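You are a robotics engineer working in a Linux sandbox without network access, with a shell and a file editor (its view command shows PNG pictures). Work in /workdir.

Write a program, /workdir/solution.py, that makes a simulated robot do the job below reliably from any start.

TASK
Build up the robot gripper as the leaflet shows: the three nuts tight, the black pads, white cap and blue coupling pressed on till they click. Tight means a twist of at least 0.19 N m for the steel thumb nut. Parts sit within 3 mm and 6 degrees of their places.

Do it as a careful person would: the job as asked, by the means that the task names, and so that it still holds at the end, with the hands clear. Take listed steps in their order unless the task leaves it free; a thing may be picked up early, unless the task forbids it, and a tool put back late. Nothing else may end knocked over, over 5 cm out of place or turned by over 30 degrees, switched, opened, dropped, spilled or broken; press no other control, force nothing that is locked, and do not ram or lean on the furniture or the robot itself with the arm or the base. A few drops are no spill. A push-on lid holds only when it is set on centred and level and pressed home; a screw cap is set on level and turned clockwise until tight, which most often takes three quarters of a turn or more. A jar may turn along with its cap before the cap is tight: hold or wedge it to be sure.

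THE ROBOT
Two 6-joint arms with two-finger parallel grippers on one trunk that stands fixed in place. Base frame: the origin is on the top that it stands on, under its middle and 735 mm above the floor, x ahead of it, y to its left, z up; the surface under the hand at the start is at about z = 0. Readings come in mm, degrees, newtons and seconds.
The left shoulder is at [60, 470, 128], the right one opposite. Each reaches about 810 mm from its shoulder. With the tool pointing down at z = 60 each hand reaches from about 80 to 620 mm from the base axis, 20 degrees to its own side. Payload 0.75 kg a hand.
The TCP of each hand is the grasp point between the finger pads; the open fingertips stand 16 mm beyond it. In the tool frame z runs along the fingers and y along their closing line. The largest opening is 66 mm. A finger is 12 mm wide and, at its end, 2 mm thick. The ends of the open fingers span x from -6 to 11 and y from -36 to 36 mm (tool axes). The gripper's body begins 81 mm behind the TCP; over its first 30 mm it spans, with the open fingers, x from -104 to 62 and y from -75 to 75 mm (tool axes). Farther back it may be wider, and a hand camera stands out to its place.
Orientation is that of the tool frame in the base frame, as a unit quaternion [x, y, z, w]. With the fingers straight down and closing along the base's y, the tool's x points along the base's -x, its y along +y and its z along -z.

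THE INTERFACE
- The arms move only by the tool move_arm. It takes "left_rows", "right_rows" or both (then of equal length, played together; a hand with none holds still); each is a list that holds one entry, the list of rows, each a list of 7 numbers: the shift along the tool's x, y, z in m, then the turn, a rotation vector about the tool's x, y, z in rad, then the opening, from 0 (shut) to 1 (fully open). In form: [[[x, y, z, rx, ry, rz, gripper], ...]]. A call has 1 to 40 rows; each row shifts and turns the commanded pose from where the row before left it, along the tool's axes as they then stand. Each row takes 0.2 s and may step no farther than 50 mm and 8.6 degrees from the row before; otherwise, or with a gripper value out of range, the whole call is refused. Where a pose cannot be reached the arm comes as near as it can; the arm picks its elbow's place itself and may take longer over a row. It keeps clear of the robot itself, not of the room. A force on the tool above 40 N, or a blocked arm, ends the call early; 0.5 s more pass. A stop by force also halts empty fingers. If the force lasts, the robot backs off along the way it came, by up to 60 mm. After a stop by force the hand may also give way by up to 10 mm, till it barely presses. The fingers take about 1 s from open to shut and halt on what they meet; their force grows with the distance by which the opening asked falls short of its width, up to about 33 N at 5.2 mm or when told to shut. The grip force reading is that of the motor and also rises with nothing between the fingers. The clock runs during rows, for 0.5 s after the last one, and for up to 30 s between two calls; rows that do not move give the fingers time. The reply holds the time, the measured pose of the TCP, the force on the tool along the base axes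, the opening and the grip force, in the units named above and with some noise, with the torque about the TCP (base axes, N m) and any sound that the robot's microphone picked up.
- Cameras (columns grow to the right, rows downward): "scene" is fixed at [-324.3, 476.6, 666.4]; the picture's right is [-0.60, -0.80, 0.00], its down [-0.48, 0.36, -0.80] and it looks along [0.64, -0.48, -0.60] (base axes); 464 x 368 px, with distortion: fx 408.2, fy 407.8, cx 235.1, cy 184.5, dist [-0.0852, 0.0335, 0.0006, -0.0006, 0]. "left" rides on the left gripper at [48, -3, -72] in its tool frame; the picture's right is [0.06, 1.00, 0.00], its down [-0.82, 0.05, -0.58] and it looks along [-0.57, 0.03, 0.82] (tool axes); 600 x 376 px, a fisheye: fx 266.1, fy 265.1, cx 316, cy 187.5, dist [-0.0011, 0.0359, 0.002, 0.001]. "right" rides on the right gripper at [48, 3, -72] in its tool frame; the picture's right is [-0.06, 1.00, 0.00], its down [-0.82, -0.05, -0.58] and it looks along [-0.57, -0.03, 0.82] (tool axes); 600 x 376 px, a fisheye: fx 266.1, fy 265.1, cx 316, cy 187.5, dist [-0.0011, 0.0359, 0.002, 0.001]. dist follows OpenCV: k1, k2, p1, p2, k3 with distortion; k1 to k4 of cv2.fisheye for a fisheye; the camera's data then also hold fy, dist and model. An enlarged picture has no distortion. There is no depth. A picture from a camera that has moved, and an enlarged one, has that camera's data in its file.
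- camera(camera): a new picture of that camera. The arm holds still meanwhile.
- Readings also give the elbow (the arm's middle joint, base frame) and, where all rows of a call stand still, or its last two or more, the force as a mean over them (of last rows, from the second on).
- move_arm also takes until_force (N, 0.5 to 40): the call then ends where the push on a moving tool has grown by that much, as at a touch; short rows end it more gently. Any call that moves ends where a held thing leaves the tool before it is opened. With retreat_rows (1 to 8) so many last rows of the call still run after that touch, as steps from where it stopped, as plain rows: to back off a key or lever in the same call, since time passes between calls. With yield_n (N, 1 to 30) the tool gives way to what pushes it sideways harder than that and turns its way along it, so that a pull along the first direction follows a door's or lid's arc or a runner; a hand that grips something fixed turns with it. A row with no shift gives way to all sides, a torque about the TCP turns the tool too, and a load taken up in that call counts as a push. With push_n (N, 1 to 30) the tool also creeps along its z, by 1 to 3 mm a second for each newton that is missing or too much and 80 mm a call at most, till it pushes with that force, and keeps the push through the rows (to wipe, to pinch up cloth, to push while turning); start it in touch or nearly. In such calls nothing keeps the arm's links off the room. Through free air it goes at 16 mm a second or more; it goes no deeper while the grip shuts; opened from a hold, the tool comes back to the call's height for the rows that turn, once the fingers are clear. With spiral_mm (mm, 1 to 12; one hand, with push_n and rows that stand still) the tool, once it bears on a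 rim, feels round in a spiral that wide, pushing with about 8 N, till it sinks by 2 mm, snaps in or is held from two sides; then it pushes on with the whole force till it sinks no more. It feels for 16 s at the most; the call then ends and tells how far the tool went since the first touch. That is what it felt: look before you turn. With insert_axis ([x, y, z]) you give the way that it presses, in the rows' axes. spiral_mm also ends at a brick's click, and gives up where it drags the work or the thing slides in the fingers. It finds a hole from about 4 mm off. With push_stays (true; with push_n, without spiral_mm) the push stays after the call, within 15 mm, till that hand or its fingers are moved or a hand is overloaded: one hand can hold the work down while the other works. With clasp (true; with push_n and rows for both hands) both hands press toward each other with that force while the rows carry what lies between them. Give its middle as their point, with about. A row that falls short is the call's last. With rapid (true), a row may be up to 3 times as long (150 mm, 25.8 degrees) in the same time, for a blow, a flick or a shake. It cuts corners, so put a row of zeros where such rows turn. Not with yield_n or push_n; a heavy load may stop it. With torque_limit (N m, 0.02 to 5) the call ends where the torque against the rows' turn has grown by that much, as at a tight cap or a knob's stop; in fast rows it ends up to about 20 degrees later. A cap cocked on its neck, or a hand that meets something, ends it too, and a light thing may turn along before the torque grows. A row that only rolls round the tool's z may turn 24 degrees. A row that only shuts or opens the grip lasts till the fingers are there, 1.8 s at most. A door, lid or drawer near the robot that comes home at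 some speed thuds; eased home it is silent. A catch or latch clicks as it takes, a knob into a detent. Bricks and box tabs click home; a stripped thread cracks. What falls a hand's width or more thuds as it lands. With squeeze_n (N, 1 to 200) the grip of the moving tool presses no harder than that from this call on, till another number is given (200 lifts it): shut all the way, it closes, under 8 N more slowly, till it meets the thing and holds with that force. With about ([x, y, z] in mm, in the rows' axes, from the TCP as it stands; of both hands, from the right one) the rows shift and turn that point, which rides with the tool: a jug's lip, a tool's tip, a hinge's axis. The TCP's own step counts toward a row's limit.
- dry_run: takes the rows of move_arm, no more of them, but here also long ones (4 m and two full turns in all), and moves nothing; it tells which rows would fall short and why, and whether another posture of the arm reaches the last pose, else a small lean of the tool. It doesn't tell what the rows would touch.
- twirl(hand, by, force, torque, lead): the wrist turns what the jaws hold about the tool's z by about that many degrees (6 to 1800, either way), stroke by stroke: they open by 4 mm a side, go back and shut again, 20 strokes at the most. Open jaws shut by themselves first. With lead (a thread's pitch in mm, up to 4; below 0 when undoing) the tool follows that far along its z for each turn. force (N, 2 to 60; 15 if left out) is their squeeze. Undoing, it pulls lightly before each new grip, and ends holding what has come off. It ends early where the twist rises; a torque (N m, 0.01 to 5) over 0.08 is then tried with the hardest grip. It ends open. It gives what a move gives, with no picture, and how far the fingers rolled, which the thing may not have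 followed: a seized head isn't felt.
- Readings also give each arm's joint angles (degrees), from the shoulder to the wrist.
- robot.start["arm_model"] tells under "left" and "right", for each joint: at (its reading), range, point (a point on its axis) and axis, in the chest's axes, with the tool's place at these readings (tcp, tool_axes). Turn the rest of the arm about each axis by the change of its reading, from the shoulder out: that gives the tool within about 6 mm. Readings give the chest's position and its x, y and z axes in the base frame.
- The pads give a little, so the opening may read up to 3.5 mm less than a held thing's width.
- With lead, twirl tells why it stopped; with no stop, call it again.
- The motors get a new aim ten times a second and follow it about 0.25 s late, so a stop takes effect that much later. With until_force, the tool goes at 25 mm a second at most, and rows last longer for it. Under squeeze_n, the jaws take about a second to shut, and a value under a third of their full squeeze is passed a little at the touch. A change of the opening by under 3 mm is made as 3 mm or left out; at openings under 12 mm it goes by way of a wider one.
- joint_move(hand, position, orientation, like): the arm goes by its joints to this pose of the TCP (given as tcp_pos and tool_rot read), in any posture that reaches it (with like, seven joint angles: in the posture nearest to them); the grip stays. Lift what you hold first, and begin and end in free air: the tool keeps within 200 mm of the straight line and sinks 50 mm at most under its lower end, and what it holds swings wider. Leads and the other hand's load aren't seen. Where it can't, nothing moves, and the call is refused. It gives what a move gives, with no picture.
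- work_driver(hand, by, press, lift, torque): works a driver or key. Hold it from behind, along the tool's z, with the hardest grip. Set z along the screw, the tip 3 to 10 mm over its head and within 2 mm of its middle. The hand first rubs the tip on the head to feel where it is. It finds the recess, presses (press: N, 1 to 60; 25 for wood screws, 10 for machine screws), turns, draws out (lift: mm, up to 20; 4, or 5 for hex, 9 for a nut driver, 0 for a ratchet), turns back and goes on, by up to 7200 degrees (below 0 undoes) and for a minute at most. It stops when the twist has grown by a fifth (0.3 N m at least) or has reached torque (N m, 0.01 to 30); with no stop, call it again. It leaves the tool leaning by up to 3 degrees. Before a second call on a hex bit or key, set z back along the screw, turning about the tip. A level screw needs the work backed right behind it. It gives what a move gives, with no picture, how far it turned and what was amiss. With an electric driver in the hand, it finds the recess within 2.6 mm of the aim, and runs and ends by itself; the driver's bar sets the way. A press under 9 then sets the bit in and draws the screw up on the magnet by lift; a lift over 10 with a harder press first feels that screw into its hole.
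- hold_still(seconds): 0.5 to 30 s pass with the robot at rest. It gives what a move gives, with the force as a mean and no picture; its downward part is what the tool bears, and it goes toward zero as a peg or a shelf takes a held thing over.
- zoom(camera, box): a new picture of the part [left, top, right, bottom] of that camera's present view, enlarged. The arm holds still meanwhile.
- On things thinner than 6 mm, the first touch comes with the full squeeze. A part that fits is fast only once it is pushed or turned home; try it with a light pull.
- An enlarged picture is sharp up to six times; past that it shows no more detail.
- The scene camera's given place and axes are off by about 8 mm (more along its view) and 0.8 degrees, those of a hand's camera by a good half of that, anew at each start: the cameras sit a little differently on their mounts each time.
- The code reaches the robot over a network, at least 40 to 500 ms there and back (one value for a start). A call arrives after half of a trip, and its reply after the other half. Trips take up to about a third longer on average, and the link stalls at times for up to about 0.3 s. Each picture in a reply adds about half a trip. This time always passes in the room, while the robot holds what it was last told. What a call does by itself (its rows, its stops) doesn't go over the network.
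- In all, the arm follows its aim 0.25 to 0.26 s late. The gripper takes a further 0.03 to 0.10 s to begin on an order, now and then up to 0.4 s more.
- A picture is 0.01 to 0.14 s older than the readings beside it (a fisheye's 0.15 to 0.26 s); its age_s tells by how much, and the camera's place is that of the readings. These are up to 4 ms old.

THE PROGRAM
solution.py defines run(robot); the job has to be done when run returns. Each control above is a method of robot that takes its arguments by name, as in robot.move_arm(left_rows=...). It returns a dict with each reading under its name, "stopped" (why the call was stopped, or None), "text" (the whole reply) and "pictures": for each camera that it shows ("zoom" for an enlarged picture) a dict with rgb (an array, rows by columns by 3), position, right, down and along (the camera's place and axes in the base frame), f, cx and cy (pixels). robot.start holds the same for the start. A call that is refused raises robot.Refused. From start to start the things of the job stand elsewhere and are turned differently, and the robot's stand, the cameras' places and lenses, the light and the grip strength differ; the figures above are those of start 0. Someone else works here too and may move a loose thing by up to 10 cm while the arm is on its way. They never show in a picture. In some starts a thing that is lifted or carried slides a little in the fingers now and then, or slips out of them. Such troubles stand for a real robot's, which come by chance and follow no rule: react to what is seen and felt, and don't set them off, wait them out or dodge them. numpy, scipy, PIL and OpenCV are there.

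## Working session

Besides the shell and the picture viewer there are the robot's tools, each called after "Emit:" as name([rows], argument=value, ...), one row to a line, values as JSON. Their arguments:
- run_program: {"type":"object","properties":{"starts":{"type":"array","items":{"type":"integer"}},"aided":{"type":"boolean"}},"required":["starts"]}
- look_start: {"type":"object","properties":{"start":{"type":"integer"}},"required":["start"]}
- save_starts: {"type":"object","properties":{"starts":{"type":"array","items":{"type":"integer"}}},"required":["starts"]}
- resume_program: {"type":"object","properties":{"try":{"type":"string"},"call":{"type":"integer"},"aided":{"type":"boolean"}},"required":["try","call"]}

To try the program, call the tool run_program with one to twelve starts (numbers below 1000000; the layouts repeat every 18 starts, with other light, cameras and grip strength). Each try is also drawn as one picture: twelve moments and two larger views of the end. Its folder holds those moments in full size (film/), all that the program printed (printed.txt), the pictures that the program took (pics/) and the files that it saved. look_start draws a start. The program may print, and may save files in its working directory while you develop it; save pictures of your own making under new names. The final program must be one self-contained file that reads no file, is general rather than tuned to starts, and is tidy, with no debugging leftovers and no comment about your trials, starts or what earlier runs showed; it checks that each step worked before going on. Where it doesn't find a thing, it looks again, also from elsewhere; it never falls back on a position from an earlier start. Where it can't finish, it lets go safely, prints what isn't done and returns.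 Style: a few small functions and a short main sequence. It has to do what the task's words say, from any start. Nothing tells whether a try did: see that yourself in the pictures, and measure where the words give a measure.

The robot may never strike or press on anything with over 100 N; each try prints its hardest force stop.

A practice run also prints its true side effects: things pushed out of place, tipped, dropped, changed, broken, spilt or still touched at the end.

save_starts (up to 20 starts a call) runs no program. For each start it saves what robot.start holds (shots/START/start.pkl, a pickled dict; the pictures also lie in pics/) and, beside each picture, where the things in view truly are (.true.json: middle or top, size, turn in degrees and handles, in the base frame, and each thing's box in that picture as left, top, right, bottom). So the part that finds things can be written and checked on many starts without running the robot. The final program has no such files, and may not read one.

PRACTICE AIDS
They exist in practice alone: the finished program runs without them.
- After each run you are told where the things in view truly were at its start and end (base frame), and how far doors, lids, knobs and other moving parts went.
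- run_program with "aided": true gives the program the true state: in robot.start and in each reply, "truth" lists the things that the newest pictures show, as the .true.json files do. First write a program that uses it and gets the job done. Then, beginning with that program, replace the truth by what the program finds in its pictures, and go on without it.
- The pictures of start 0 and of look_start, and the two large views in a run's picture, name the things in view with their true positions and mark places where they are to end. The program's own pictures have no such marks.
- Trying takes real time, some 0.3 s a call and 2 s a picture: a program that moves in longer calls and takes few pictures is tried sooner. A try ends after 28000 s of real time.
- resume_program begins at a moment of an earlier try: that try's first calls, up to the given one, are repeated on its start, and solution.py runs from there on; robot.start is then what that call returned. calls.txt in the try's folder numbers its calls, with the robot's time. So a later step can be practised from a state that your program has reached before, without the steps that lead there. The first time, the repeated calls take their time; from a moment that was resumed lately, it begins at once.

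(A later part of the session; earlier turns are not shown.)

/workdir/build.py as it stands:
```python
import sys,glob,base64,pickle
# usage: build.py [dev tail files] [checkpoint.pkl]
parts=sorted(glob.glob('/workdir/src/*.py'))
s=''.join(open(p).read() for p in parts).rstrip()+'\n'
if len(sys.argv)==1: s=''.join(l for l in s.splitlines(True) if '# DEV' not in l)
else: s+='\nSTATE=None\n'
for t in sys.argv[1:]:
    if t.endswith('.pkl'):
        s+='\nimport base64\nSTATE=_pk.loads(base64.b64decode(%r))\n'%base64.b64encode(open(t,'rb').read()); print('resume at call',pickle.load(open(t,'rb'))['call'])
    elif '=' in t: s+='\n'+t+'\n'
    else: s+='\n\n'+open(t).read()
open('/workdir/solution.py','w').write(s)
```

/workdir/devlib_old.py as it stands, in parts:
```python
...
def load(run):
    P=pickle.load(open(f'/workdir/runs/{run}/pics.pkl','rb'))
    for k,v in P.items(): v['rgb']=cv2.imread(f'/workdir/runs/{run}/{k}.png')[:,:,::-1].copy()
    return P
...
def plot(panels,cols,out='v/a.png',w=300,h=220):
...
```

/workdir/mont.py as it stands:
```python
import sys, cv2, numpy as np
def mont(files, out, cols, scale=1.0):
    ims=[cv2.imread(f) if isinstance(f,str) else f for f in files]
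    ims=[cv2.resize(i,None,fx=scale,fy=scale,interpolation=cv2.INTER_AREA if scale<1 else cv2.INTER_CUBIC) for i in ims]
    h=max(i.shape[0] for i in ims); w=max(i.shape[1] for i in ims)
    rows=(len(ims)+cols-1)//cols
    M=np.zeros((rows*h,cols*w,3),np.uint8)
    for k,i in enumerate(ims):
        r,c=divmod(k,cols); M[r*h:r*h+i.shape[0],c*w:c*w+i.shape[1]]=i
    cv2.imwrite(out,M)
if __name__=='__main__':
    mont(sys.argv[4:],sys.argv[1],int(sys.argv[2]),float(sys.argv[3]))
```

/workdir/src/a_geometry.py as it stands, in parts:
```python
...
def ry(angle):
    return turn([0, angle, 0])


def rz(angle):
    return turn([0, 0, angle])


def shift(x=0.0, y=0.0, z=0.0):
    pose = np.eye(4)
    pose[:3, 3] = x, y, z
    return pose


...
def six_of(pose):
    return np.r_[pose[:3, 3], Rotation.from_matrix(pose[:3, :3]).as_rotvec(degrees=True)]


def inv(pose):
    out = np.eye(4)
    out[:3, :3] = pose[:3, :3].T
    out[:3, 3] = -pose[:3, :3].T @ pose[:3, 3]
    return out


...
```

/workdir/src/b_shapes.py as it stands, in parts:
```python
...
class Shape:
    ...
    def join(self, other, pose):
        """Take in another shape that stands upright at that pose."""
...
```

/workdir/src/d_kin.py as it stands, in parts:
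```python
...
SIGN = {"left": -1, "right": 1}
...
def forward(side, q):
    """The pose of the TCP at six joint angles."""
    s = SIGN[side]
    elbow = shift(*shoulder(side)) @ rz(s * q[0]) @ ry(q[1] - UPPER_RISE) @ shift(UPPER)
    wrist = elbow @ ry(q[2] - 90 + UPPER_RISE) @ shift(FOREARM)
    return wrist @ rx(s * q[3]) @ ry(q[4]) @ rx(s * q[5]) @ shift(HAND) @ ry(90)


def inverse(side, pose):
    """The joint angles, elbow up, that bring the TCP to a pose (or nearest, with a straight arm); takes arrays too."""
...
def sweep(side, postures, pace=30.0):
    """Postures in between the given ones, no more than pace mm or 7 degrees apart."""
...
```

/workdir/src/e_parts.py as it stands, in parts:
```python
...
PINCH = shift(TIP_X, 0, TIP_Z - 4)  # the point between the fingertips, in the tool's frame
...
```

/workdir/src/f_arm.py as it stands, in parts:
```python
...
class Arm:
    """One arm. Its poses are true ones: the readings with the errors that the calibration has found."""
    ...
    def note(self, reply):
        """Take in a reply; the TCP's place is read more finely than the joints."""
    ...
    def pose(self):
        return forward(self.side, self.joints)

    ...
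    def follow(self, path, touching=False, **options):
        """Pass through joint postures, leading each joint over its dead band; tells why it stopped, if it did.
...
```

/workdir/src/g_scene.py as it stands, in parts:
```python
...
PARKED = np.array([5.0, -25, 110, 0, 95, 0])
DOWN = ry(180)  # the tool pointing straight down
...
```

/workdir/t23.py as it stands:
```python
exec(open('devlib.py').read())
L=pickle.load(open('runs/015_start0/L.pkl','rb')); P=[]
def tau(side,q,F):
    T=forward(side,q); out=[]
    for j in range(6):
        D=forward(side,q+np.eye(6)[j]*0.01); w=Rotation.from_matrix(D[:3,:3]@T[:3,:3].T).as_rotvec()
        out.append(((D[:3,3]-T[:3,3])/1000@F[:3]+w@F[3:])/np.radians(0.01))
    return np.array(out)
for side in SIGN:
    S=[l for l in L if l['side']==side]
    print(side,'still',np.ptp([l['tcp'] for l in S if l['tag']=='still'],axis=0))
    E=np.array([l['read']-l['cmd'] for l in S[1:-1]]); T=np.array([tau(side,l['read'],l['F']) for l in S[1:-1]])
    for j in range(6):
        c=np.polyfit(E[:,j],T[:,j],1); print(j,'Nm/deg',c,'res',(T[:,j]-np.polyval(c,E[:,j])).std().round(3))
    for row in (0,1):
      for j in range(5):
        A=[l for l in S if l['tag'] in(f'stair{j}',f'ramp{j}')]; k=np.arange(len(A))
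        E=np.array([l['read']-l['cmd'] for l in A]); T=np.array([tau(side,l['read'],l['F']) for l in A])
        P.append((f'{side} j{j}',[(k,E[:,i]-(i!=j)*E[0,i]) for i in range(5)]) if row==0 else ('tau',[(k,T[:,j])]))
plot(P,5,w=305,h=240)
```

View /workdir/v/a.png

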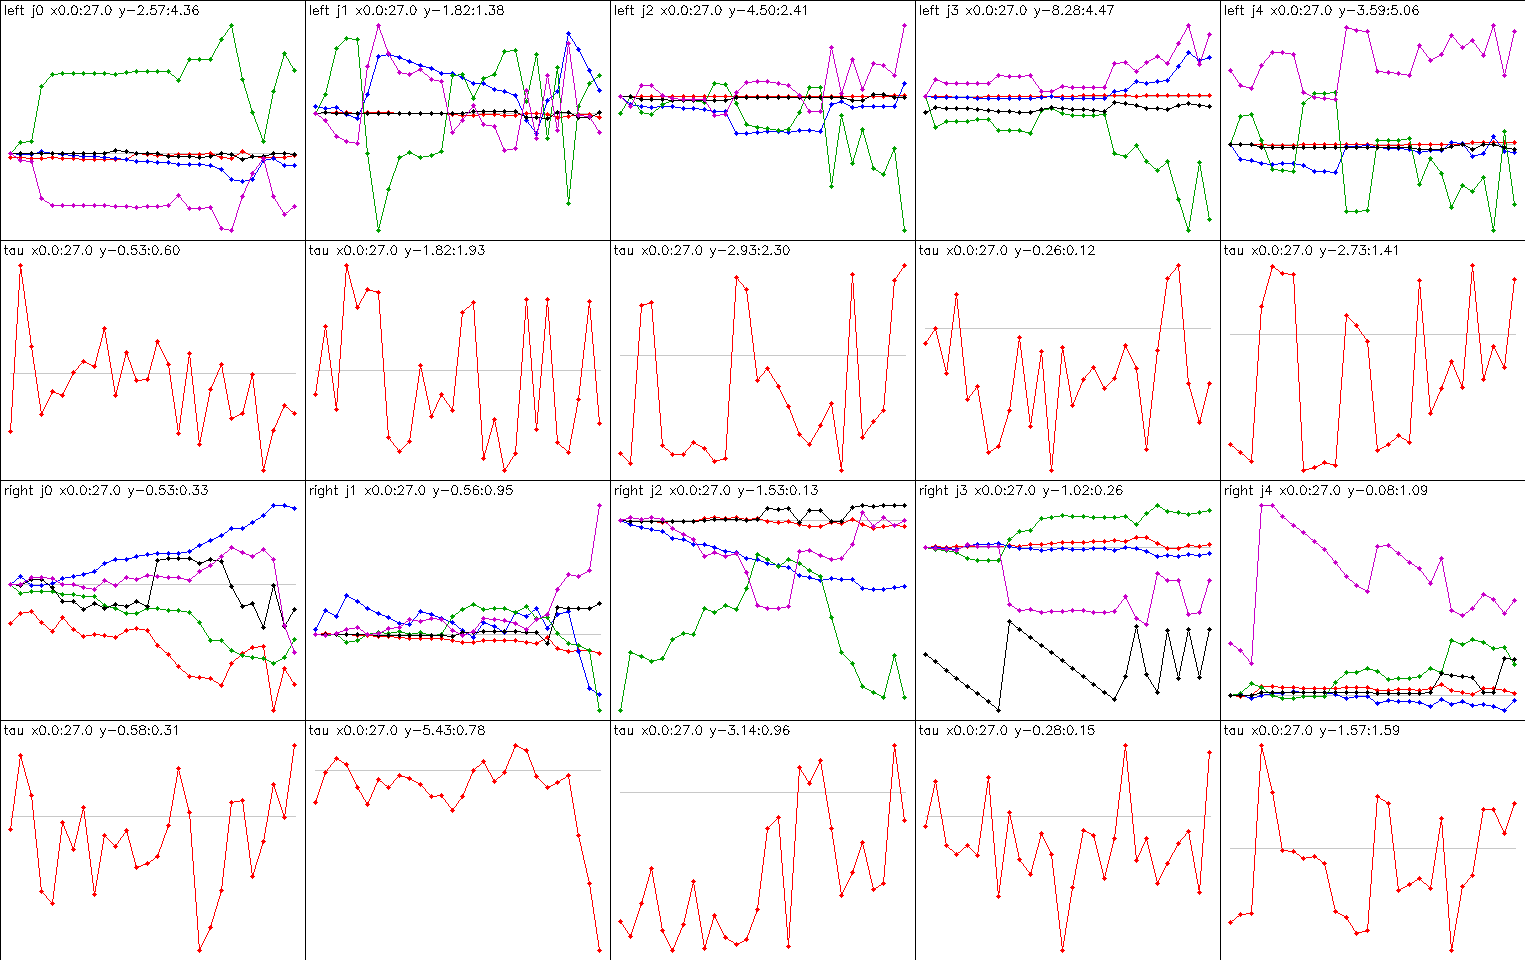

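```bash
cd /workdir && cat > t24.py <<'E'
exec(open('devlib.py').read())
L=pickle.load(open('runs/015_start0/L.pkl','rb')); P=[]
for side in SIGN:
    S=[l for l in L if l['side']==side][1:-1]; k=np.arange(len(S))
    M=inv(rz(-69 if side=='left' else 61))[:3,:3]
    E=np.array([M@(forward(side,l['read'])-forward(side,l['cmd']))[:3,3] for l in S])
    R=np.array([M@Rotation.from_matrix(forward(side,l['read'])[:3,:3]@forward(side,l['cmd'])[:3,:3].T).as_rotvec(degrees=True) for l in S])
    P+= [(side+' pos',[(k,E[:,i]) for i in range(3)]),(side+' rot',[(k,R[:,i]) for i in range(3)])]
plot(P,1,w=1500,h=250)
S=[l for l in L if l['side']=='right']
for l in S:
    if l['tag'] in('stair3','ramp3'): print(l['cmd'],l['read'],l['F'],l['t'])
E
python3 t24.py
```

```text
[61.39 30.22 65.04 -0.45 84.74  1.39] [61.15 31.39 63.58 -1.12 85.99  1.3 ] [-3.9  -7.2  -2.6   0.13 -0.1  -0.01] 315.4
[61.39 30.22 65.04 -0.4  84.74  1.39] [61.16 31.39 63.57 -1.12 85.98  1.3 ] [-4.4  -6.3  -1.5   0.11 -0.17  0.02] 316.3
[61.39 30.22 65.04 -0.35 84.74  1.39] [61.15 31.38 63.56 -1.12 85.97  1.3 ] [-2.9  -5.5  -1.4   0.15 -0.14 -0.04] 317.1
[61.39 30.22 65.04 -0.3  84.74  1.39] [61.16 31.38 63.54 -1.12 85.96  1.3 ] [-2.7  -5.3  -2.    0.11 -0.12  0.02] 318.0
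[61.39 30.22 65.04 -0.25 84.74  1.39] [61.16 31.4  63.51 -1.12 86.01  1.3 ] [-0.3  -0.5   0.   -0.05 -0.05 -0.01] 318.9
[61.39 30.22 65.04 -0.2  84.74  1.39] [61.16 31.4  63.5  -1.12 85.99  1.3 ] [-0.8  -1.9  -0.4   0.   -0.05  0.  ] 319.8
[61.39 30.22 65.04 -0.15 84.74  1.39] [61.16 31.4  63.5  -1.12 85.99  1.3 ] [-1.4  -1.2   0.   -0.02 -0.04  0.03] 320.6
[61.39 30.22 65.04 -0.1  84.74  1.39] [61.16 31.41 63.5  -1.12 85.99  1.3 ] [-0.5  -2.2   0.1   0.   -0.05  0.04] 321.5
[61.39 30.22 65.04 -0.05 84.74  1.39] [61.17 31.39 63.63 -0.51 85.63  1.3 ] [ 2.4   5.2   1.9  -0.18  0.02  0.  ] 322.4
[61.39 30.22 65.04 -0.   84.74  1.39] [61.16 31.38 63.68 -0.52 85.59  1.3 ] [ 3.1   5.5   2.7  -0.19  0.02 -0.01] 323.2
[61.39 30.22 65.04  0.05 84.74  1.39] [61.17 31.38 63.68 -0.51 85.6   1.3 ] [ 2.9   4.9   2.5  -0.19  0.01  0.01] 324.1
[61.39 30.22 65.04  0.1  84.74  1.39] [61.17 31.37 63.76 -0.51 85.58  1.3 ] [ 3.4   6.2   1.7  -0.22  0.08 -0.02] 325.0
[61.39 30.22 65.04  0.15 84.74  1.39] [61.18 31.38 63.77 -0.51 85.58  1.3 ] [ 3.1   5.7   1.9  -0.25  0.04 -0.01] 325.8
[61.39 30.22 65.04  0.2  84.74  1.39] [61.19 31.38 63.78 -0.51 85.59  1.3 ] [ 0.8  -0.7  -0.1  -0.01 -0.08  0.04] 326.7
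[61.39 30.22 65.04  0.25 84.74  1.39] [61.19 31.37 63.77 -0.51 85.59  1.3 ] [ 0.3  -0.5  -0.1  -0.03 -0.04  0.02] 327.6
[61.39 30.22 65.04  0.3  84.74  1.39] [61.19 31.37 63.77 -0.51 85.59  1.3 ] [ 0.2   0.7   0.2   0.   -0.07  0.  ] 328.5
[61.39 30.22 65.04  0.35 84.74  1.39] [61.19 31.38 63.76 -0.5  85.58  1.3 ] [-0.3  -0.4  -0.8   0.03 -0.08  0.02] 329.4
[61.39 30.22 65.04  0.4  84.74  1.39] [61.19 31.38 63.76 -0.5  85.58  1.3 ] [-0.3  -1.1  -0.6  -0.02 -0.08  0.02] 330.3
[61.39 30.22 65.04  0.45 84.74  1.39] [61.2  31.36 63.77 -0.5  85.59  1.3 ] [-0.2  -0.5  -0.6  -0.02 -0.03  0.  ] 331.1
[61.39 30.22 65.04  0.5  84.74  1.39] [61.19 31.39 63.77 -0.3  85.68  1.3 ] [-2.4  -2.2  -0.7   0.14 -0.14  0.02] 332.0
[61.39 30.22 65.04  0.8  84.74  1.39] [61.21 31.38 63.72  0.31 85.54  1.3 ] [ 2.2   4.1   1.5  -0.22  0.    0.01] 333.6
[61.39 30.22 65.04  1.1  84.74  1.39] [61.22 31.36 63.79  0.31 85.51  1.3 ] [ 3.2   6.1   2.1  -0.16  0.    0.  ] 335.3
[61.39 30.22 65.04  1.4  84.74  1.39] [61.18 31.33 63.84  0.49 85.82  1.3 ] [-2.6  -5.2  -1.4   0.08 -0.15  0.02] 337.0
[61.39 30.22 65.04  1.7  84.74  1.39] [61.15 31.34 63.8   1.18 85.78  1.3 ] [ 1.4   2.3   0.6  -0.2   0.02  0.03] 338.7
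[61.39 30.22 65.04  2.   84.74  1.39] [61.15 31.33 63.8   1.18 85.78  1.3 ] [-1.2  -1.9  -0.7  -0.09 -0.04  0.02] 340.4
[61.39 30.22 65.04  2.3  84.74  1.39] [61.17 31.34 63.78  1.79 85.57  1.3 ] [ 3.2   5.6   1.9  -0.2   0.08  0.01] 342.0
[61.39 30.22 65.04  2.6  84.74  1.39] [61.16 31.33 63.8   1.78 85.58  1.3 ] [ 0.2  -0.5   0.4  -0.02 -0.08  0.03] 343.7
[61.39 30.22 65.04  2.9  84.74  1.39] [61.17 31.35 63.81  2.39 85.78  1.2 ] [ 1.    3.3   1.2  -0.18  0.08  0.03] 345.4
```

View /workdir/v/a.png

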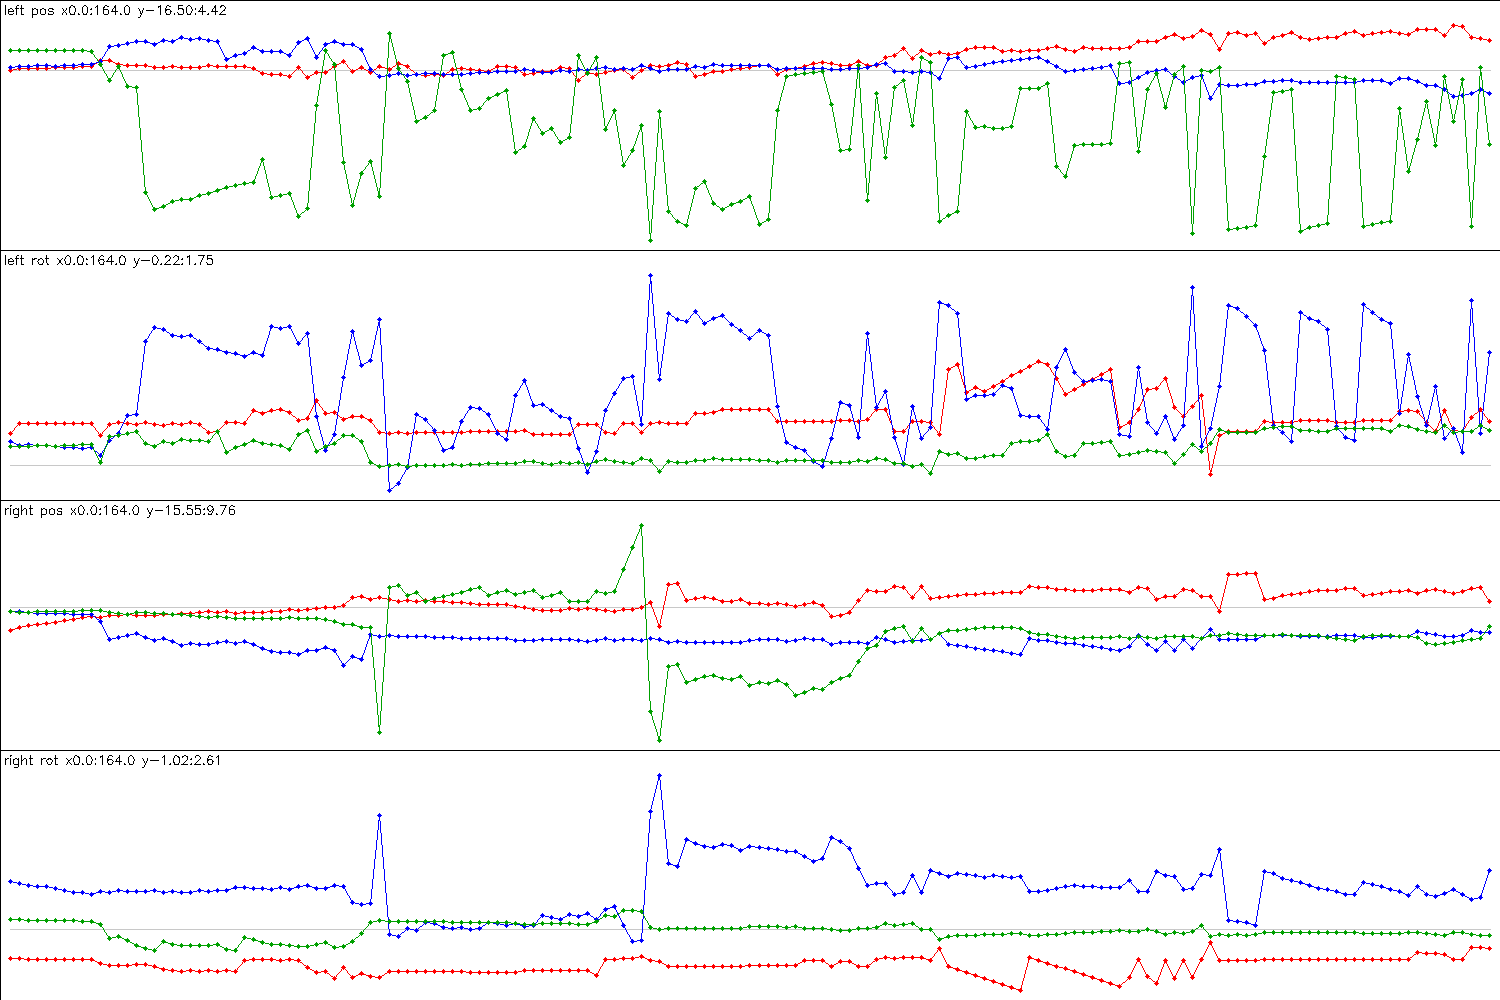

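```bash
cd /workdir && cat > x3.py <<'E'
def run(robot):
    L=[]; arms={s:Arm(robot,s) for s in SIGN}; side='right'; arm=arms[side]; cmd=[arm.pose]
    o=arms['left']; o.follow(sweep('left',[o.joints,PARKED]))
    def send(path,tag):
        rows=[]
        for T in path:
            st=six_of(inv(cmd[0])@T); cmd[0]=T
            rows.append([*(st[:3]/1000).tolist(),*np.radians(st[3:]).tolist(),0.5])
        r=robot.move_arm(**{side+'_rows':[rows]}); arm.note(r)
        L.append(dict(side=side,tag=tag,cmd=cmd[0].copy(),read=arm.read.copy(),F=np.r_[r.get(side+'_mean force',r[side+'_force']),r[side+'_moment']],t=r['t'],tcp=r[side+'_tcp_pos']))
    T0=shift(300,-30,150)@rz(60)@DOWN
    send([forward(side,q) for q in sweep(side,[arm.joints,inverse(side,T0)])],'go')
    for tag,f in (('x',lambda k:shift(0.1*k)@T0),('z',lambda k:shift(z=-0.1*k)@T0),('ry',lambda k:T0@ry(0.03*k)),('j3',lambda k:forward(side,inverse(side,T0)+np.eye(6)[3]*0.03*k))):
        send([T0]*3,'go')
        for k in range(50): send([f(k)]*4,tag)
    _pk.dump(L,open('L.pkl','wb'))
E
python3 build.py log.py x3.py
cat > t25.py <<'E'
exec(open('t23.py').read().split('for side in')[0].replace('015_start0','016_start0'))
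for row in range(3):
  for tag in ('x','z','ry','j3'):
    A=[l for l in L if l['tag']==tag]; k=np.arange(len(A))
    E=np.array([l['read'] for l in A]); T=np.array([tau('right',l['read'],l['F']) for l in A]); C=np.array([inverse('right',l['cmd']) for l in A])
    P.append((tag,[(k,(X-X[0])[:,i]) for i in range(5) for X in [(C,E,T)[row]]]))
plot(P,4,w=380,h=320)
E
```

```text
(no output)
```

Emit:
run_program(starts=[0])

```text
start 0: the program ran to its end; ended at 307 s after 206 calls; force stops 0; side effects: none; picture: runs/016_start0/film.png
truly, at the start (base frame, mm): base jaw middle [220.0, 97.0, 24.0], turned 54.0 degrees; brass dowel middle [421.0, 1.0, 11.0], turned -7.0 degrees; gripper finger middle [338.0, 81.0, 8.0], turned 155.0 degrees; base jaw middle [118.0, 67.0, 24.0], turned 112.0 degrees; brass dowel middle [414.0, -269.0, 11.0], turned 69.0 degrees; gripper finger middle [134.0, 195.0, 8.0], turned 8.0 degrees; base jaw middle [123.0, 291.0, 24.0], turned 121.0 degrees; brass dowel middle [401.0, -82.0, 11.0], turned -19.0 degrees; gripper finger middle [289.0, 229.0, 8.0], turned -119.0 degrees; ejector spring middle [406.0, 132.0, 13.0], turned 19.0 degrees; ejector star middle [482.0, 225.0, 4.0], turned 20.0 degrees; steel thumb nut middle [342.0, -416.0, 8.0], turned 156.0 degrees; grip pad middle [432.0, -189.0, 8.0], turned 59.0 degrees; steel thumb nut middle [448.0, -361.0, 8.0], turned 74.0 degrees; grip pad middle [351.0, -350.0, 8.0], turned -129.0 degrees; steel thumb nut middle [343.0, -165.0, 8.0], turned 56.0 degrees
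truly, at the end (base frame, mm): base jaw middle [220.0, 97.0, 24.0], turned 54.0 degrees; brass dowel middle [421.0, 1.0, 11.0], turned -7.0 degrees; gripper finger middle [338.0, 81.0, 8.0], turned 155.0 degrees; base jaw middle [118.0, 67.0, 24.0], turned 112.0 degrees; brass dowel middle [414.0, -269.0, 11.0], turned 69.0 degrees; gripper finger middle [134.0, 195.0, 8.0], turned 8.0 degrees; base jaw middle [123.0, 291.0, 24.0], turned 121.0 degrees; brass dowel middle [401.0, -82.0, 11.0], turned -19.0 degrees; gripper finger middle [289.0, 229.0, 8.0], turned -119.0 degrees; ejector spring middle [406.0, 132.0, 13.0], turned 19.0 degrees; ejector star middle [482.0, 225.0, 4.0], turned 20.0 degrees; steel thumb nut middle [342.0, -416.0, 8.0], turned 156.0 degrees; grip pad middle [432.0, -189.0, 8.0], turned 59.0 degrees; steel thumb nut middle [448.0, -361.0, 8.0], turned 74.0 degrees; grip pad middle [351.0, -350.0, 8.0], turned -129.0 degrees; steel thumb nut middle [343.0, -165.0, 8.0], turned 56.0 degrees
```

```bash
cd /workdir && python3 t25.py
```

```text
(no output)
```

View /workdir/v/a.png

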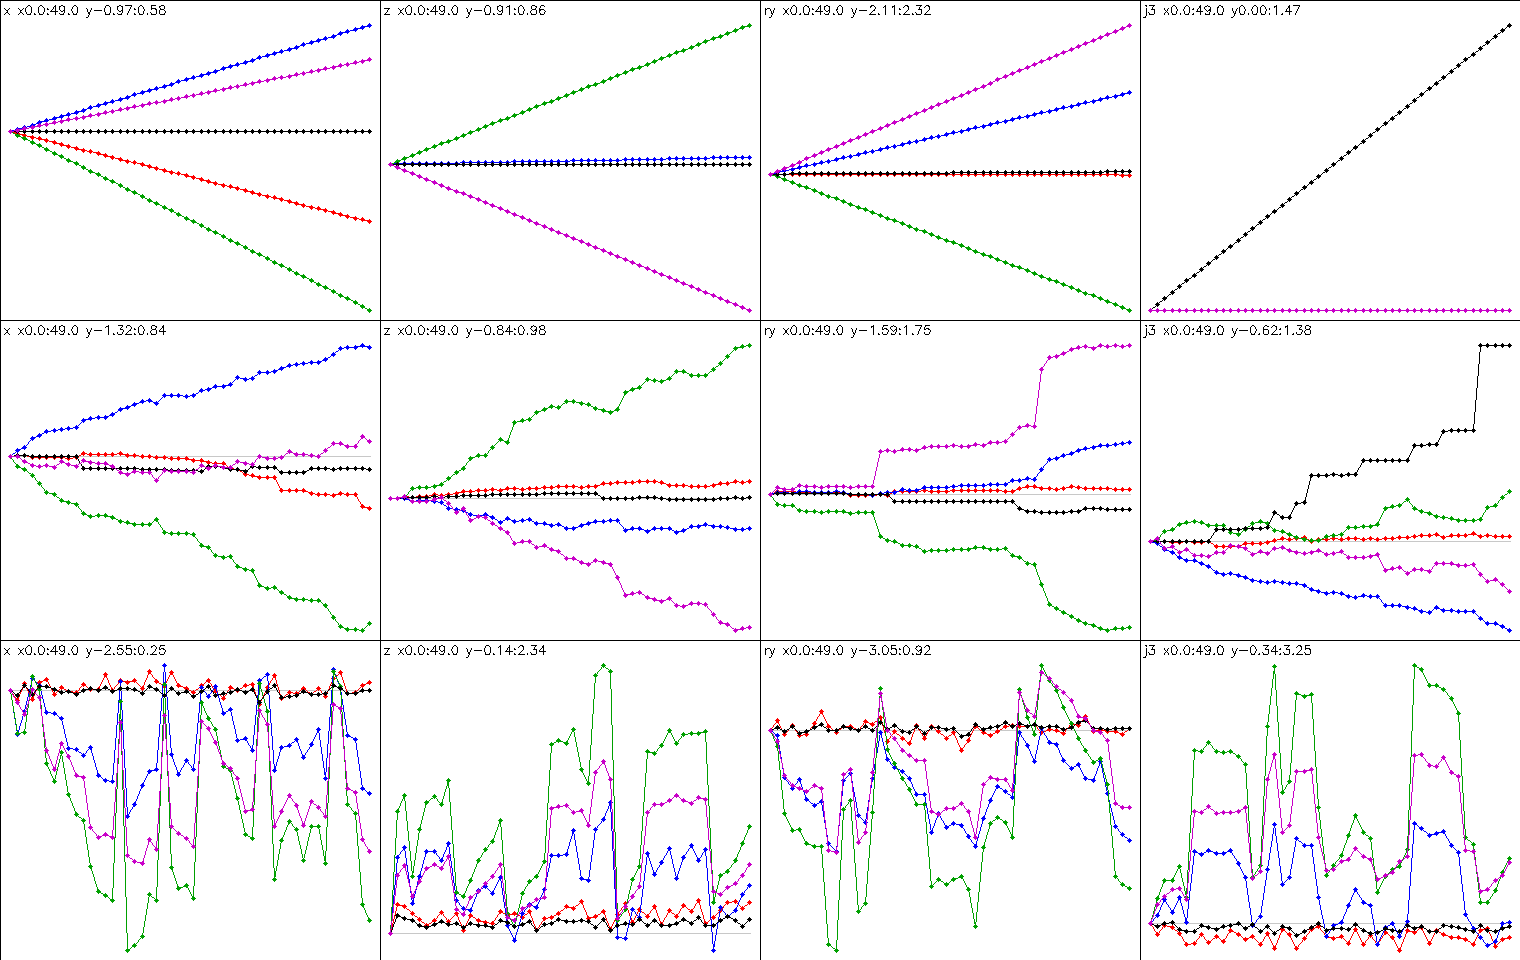

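```bash
cd /workdir && cat > x3.py <<'E'
def run(robot):
    L=[]; arms={s:Arm(robot,s) for s in SIGN}; side='right'; arm=arms[side]; cmd=[arm.pose]; rng=np.random.default_rng(1)
    def send(path,tag=None,goal=None):
        rows=[]
        for T in path:
            st=six_of(inv(cmd[0])@T); cmd[0]=T; n=int(max(np.linalg.norm(st[:3])/45,np.linalg.norm(st[3:])/8))+1
            rows+=n*[[*(st[:3]/1000/n).tolist(),*np.radians(st[3:]/n).tolist(),0.5]]
        r=robot.move_arm(**{side+'_rows':[rows]}); arm.note(r)
        if tag:
            e=inv(rz(15))[:3,:3]@(arm.pose@PINCH-goal@PINCH)[:3,3]; L.append(dict(tag=tag,e=e,a=np.linalg.norm(six_of(inv(goal)@arm.pose)[3:]),dq=arm.read-inverse(side,goal)))
    F=lambda q:forward(side,q); I=lambda T:inverse(side,T)
    for r in (330,480,535,565):
        for mode in ('cart','learn','learn2','vert'):
            for rep in range(2):
                G=shift(60,-470)@rz(15)@shift(r+rng.uniform(-5,5),rng.uniform(-5,5),85)@DOWN@rz(rng.uniform(-60,60)); tag=(r,mode,rep)
                qs=sweep(side,[I(cmd[0]),I(shift(z=25)@G)]); send([F(q) for q in qs]+[F(qs[-1])]*2)
                bias=np.zeros(6)
                for k in range(5):
                    if mode=='cart':
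                        if k==0: send([shift(z=h)@G for h in (17,9,3,0)],tag,G)
                        else: send([shift(*(G@PINCH-arm.pose@PINCH)[:3,3]*[1,1,0.5])@cmd[0]]*2,tag,G)
                    else:
                        def at(h,s):
                            q=I(shift(z=h)@G)
                            if mode!='vert': q=q+s*np.array([0.7,-1.8,0,1.6,1.7,1.0])
                            return F(q+bias)
                        if mode=='learn2': path=[at(8,0.5),at(14,1),at(14,1),at(12,0.75),at(10,0.5),at(8,0.25),at(6,0),at(4,0),at(2,0),at(0,0)]
                        else: path=[at(8,0.5),at(14,1),at(14,1),at(10,0.6),at(6,0.3),at(3,0.1),at(1,0),at(0,0)]
                        send(path,tag,G); bias+=(I(G)-arm.read)*(1 if k==0 else 0.7)
                for k in range(2): send([shift(z=-1.5)@cmd[0],shift(z=-3)@cmd[0]],tag,shift(z=-3*(k+1))@G)
    _pk.dump(L,open('L.pkl','wb'))
E
python3 build.py log.py x3.py
cat > t26.py <<'E'
exec(open('devlib.py').read())
L=pickle.load(open(sys.argv[1]+'/L.pkl','rb'))
for tag,g in itertools.groupby(L,lambda l:l['tag']):
    g=list(g); print(tag,' | '.join('%4.1f %4.1f %4.1f'%tuple(l['e']) for l in g),' a %.1f'%g[4]['a'])
E
```

```text
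(no output)
```

Emit:
run_program(starts=[0])

```text
start 0: the program ran to its end; ended at 475 s after 256 calls; force stops 0; side effects: none; picture: runs/017_start0/film.png
truly, at the start (base frame, mm): base jaw middle [220.0, 97.0, 24.0], turned 54.0 degrees; brass dowel middle [421.0, 1.0, 11.0], turned -7.0 degrees; gripper finger middle [338.0, 81.0, 8.0], turned 155.0 degrees; base jaw middle [118.0, 67.0, 24.0], turned 112.0 degrees; brass dowel middle [414.0, -269.0, 11.0], turned 69.0 degrees; gripper finger middle [134.0, 195.0, 8.0], turned 8.0 degrees; base jaw middle [123.0, 291.0, 24.0], turned 121.0 degrees; brass dowel middle [401.0, -82.0, 11.0], turned -19.0 degrees; gripper finger middle [289.0, 229.0, 8.0], turned -119.0 degrees; ejector spring middle [406.0, 132.0, 13.0], turned 19.0 degrees; ejector star middle [482.0, 225.0, 4.0], turned 20.0 degrees; steel thumb nut middle [342.0, -416.0, 8.0], turned 156.0 degrees; grip pad middle [432.0, -189.0, 8.0], turned 59.0 degrees; steel thumb nut middle [448.0, -361.0, 8.0], turned 74.0 degrees; grip pad middle [351.0, -350.0, 8.0], turned -129.0 degrees; steel thumb nut middle [343.0, -165.0, 8.0], turned 56.0 degrees
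truly, at the end (base frame, mm): base jaw middle [220.0, 97.0, 24.0], turned 54.0 degrees; brass dowel middle [421.0, 1.0, 11.0], turned -7.0 degrees; gripper finger middle [338.0, 81.0, 8.0], turned 155.0 degrees; base jaw middle [118.0, 67.0, 24.0], turned 112.0 degrees; brass dowel middle [414.0, -269.0, 11.0], turned 69.0 degrees; gripper finger middle [134.0, 195.0, 8.0], turned 8.0 degrees; base jaw middle [123.0, 291.0, 24.0], turned 121.0 degrees; brass dowel middle [401.0, -82.0, 11.0], turned -19.0 degrees; gripper finger middle [289.0, 229.0, 8.0], turned -119.0 degrees; ejector spring middle [406.0, 132.0, 13.0], turned 19.0 degrees; ejector star middle [482.0, 225.0, 4.0], turned 20.0 degrees; steel thumb nut middle [342.0, -416.0, 8.0], turned 156.0 degrees; grip pad middle [432.0, -189.0, 8.0], turned 59.0 degrees; steel thumb nut middle [448.0, -361.0, 8.0], turned 74.0 degrees; grip pad middle [351.0, -350.0, 8.0], turned -129.0 degrees; steel thumb nut middle [343.0, -165.0, 8.0], turned 56.0 degrees
```

```bash
cd /workdir && python3 t26.py runs/017_start0
```

```text
(330, 'cart', 0)  1.5  1.7  4.1 | -0.0  1.0  0.7 | -0.1  0.2  0.8 | -0.3  0.1  0.6 | -0.4  0.0  0.4 |  0.9 -0.2  0.9 |  0.5 -0.2  1.0  a 0.7
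(330, 'cart', 1)  1.1  1.3  3.2 |  0.5  1.1  1.2 | -0.2  0.4 -0.1 | -0.8 -0.3 -0.2 | -0.9 -0.4 -0.3 |  0.4 -0.7  1.2 |  1.4 -0.6  2.1  a 0.6
(330, 'learn', 0)  1.0  2.3  3.7 | -0.4  0.5 -1.2 |  0.0  0.9  0.6 |  1.4  0.8  0.5 | -0.9 -0.4 -0.2 | -0.8 -0.5 -0.0 | -0.3 -0.8  1.1  a 0.2
(330, 'learn', 1)  0.5  3.4  3.5 |  0.8 -0.2  0.7 | -0.2  0.2 -0.0 |  0.2  0.1  0.4 |  0.3 -0.1 -0.1 | -0.1 -0.0 -0.4 | -0.1 -0.4  0.1  a 0.2
(330, 'learn2', 0)  0.9  3.5  3.7 |  1.0 -1.7  0.7 | -0.7  1.0  0.5 |  0.1 -0.9 -0.2 |  0.1  0.9  0.5 | -0.4  1.0 -0.3 |  0.3  0.7  0.3  a 0.2
(330, 'learn2', 1)  0.9  2.4  5.0 |  0.2  0.7 -0.8 | -0.0 -0.8  0.6 | -0.2  0.3  0.3 |  0.3 -0.8 -1.9 |  1.2 -0.7 -1.2 |  1.4 -0.9 -1.0  a 0.3
(330, 'vert', 0)  0.7  0.5  4.1 |  0.2  0.6  0.2 |  0.3  0.5  0.2 |  0.0 -0.3 -0.3 |  1.5 -0.0  0.7 |  0.8 -0.2  0.4 |  0.4  0.1 -0.1  a 0.2
(330, 'vert', 1)  1.2 -0.5  4.3 |  0.4  0.2  0.3 |  0.2  0.2  0.0 | -0.1  0.6 -0.5 |  0.2  0.5  0.3 |  0.8  0.6  0.7 |  0.1  0.6 -0.7  a 0.2
(480, 'cart', 0)  1.6 -1.3  4.5 | -0.8 -0.4 -1.1 | -0.9 -0.4 -1.3 | -0.9 -0.3 -1.4 | -0.5 -0.3 -0.7 |  0.0 -0.4  1.7 |  0.9  0.3  3.1  a 0.4
(480, 'cart', 1) -0.5  0.0 -2.5 | -0.5  0.0 -2.5 | -1.0  0.0 -2.4 | -1.1 -0.0 -2.2 |  1.1 -0.1  1.4 |  1.4 -0.0  4.5 |  2.8 -0.2  7.4  a 0.6
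(480, 'learn', 0)  0.4  0.7  4.3 |  0.4 -0.0  0.4 |  0.6 -0.6 -0.4 | -0.9  0.2  0.0 |  0.7  1.4 -0.2 |  0.6  1.3 -1.0 |  0.8  0.9  0.2  a 0.2
(480, 'learn', 1)  1.3  0.5  5.0 |  0.7  1.3  2.0 |  0.1  0.6  1.0 | -0.6 -0.8  0.1 |  0.3 -0.0 -0.2 |  0.6 -0.2  2.0 |  1.7 -0.3  1.8  a 0.2
(480, 'learn2', 0)  0.6  0.9  5.3 |  0.1 -1.0 -0.4 |  0.6  0.3  0.4 | -0.5 -0.2 -0.7 |  0.4  0.3  1.2 |  0.4 -0.0 -0.0 |  0.2  0.0  0.2  a 0.4
(480, 'learn2', 1)  1.0 -0.0  5.3 | -0.0  0.2 -0.5 |  0.3  0.5  0.3 | -0.2 -0.4 -1.2 |  0.7  0.4  1.1 |  0.9  0.4  0.8 |  0.5  0.4 -0.5  a 0.2
(480, 'vert', 0)  1.7 -0.7  4.3 |  0.2 -1.5  1.1 | -0.9 -0.5 -2.2 | -0.5 -0.5 -0.5 |  0.7 -0.3  1.5 |  1.5 -0.6  1.2 |  1.8 -0.4  1.2  a 0.1
(480, 'vert', 1)  1.1 -2.7 -0.3 | -0.2  0.8 -2.3 |  0.6  0.7  1.0 |  0.5 -0.8  1.7 | -0.6 -0.5 -1.9 |  0.3 -0.5  0.1 | -0.6 -0.8  0.5  a 0.1
(535, 'cart', 0)  2.9 -4.2  9.1 | -1.4 -2.5 -3.8 | -1.7 -2.3 -3.7 | -0.4  0.9 -1.6 | -0.1  1.1 -1.2 |  0.2  1.1  1.0 |  1.9  1.2  3.6  a 1.0
(535, 'cart', 1)  3.6 -1.1  7.1 | -0.0 -0.9 -3.2 | -0.2 -0.8 -3.4 | -0.4 -0.6 -3.4 | -1.5  0.2 -3.4 | -1.5  0.2 -0.5 | -1.8  0.2  0.1  a 0.8
(535, 'learn', 0)  1.9 -0.2  3.7 | -0.2 -0.4 -0.3 |  0.3  0.2  1.4 | -0.2 -0.8 -0.1 |  0.4  0.1 -0.6 | -0.3 -0.1 -0.5 |  0.7 -0.6  1.6  a 0.3
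(535, 'learn', 1)  2.0 -0.8  4.7 | -0.2  0.3 -1.5 |  0.0  0.7 -0.6 | -0.7 -0.1  0.3 |  0.4 -0.2  1.1 |  0.2 -0.9  1.4 | -0.5 -1.1  0.6  a 0.1
(535, 'learn2', 0)  1.8 -1.1  4.5 |  0.0 -0.2  0.3 | -0.1  0.2  0.4 |  0.1 -0.5 -0.5 | -0.8  0.3 -0.9 | -0.8 -0.1 -0.3 | -0.2  0.1  0.9  a 0.4
(535, 'learn2', 1)  1.8 -2.8  5.0 | -0.6  1.8 -1.0 |  0.4 -0.2  0.3 |  0.1  0.2  0.1 |  0.1 -0.5  0.4 | -0.0 -0.7 -0.2 | -0.4 -0.6 -2.0  a 0.1
(535, 'vert', 0)  0.3 -3.2 -8.8 |  0.4 -0.6  1.6 |  0.3 -0.3  0.3 |  0.3  0.1  0.3 | -0.2 -0.1 -0.8 | -0.9 -0.1 -0.8 | -0.8  0.1  0.7  a 0.2
(535, 'vert', 1)  1.9 -3.1  3.4 | -1.2 -1.5 -4.7 |  0.8 -0.7  2.3 | -0.7  0.5 -6.1 |  1.0  0.7  0.5 |  0.7  0.5  0.4 |  0.2  0.8  0.8  a 0.2
(565, 'cart', 0) -0.1 -2.2 -14.2 | -0.1 -2.0 -7.7 |  0.3 -1.6 -1.3 |  0.4 -0.2  1.0 |  0.4 -0.1  1.3 |  1.4 -0.2  3.5 |  0.4 -0.4  0.2  a 1.5
(565, 'cart', 1)  0.0 -2.8 -13.9 | -0.7 -2.6 -9.3 |  1.1 -0.4  0.3 | -0.1  0.2 -2.7 | -0.4  0.3 -2.5 | -0.4  0.3 -0.1 |  1.0  0.4  2.7  a 1.6
(565, 'learn', 0)  2.2 -2.1  3.0 | -0.8  0.9 -6.3 | -0.4  0.2 -1.6 |  1.2 -1.1  6.0 |  0.9  0.6  2.7 |  1.2  0.7  2.3 |  0.9  0.5  1.2  a 0.3
(565, 'learn', 1)  2.6 -2.1 -4.0 | -0.6  0.6  2.0 |  0.5 -1.5  7.2 | -0.1 -0.7  2.1 |  0.7  1.3  0.4 |  0.5  1.2 -0.3 |  0.9  1.0 -0.0  a 0.2
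(565, 'learn2', 0)  1.9 -2.6 -1.5 |  0.7 -0.4  5.4 | -0.2  0.0  0.7 |  0.1  0.1 -0.5 | -0.9  0.5 -2.3 | -0.5  0.5 -1.2 |  0.2  0.4 -0.0  a 0.2
(565, 'learn2', 1)  2.2 -2.0  1.3 | -0.0  0.3 -1.5 |  0.6  0.3  1.8 |  0.5 -0.5  2.7 | -0.2 -1.4  0.2 | -0.3 -1.6  0.1 |  0.2 -1.5  1.4  a 0.2
(565, 'vert', 0)  2.7 -4.1 -8.4 | -1.7 -1.8 -6.5 | -0.7  0.3  0.3 |  0.9  0.2  1.4 | -1.0  0.3 -3.5 | -0.5  0.1 -1.0 | -0.1  0.3  0.3  a 0.2
(565, 'vert', 1)  2.6 -3.8 -7.1 | -1.2 -2.6 -6.1 |  0.4  0.1 -0.1 | -0.6  0.1 -2.5 |  0.8  0.0  2.7 | -0.5  0.1  0.6 | -0.6 -0.1  0.5  a 0.3
```

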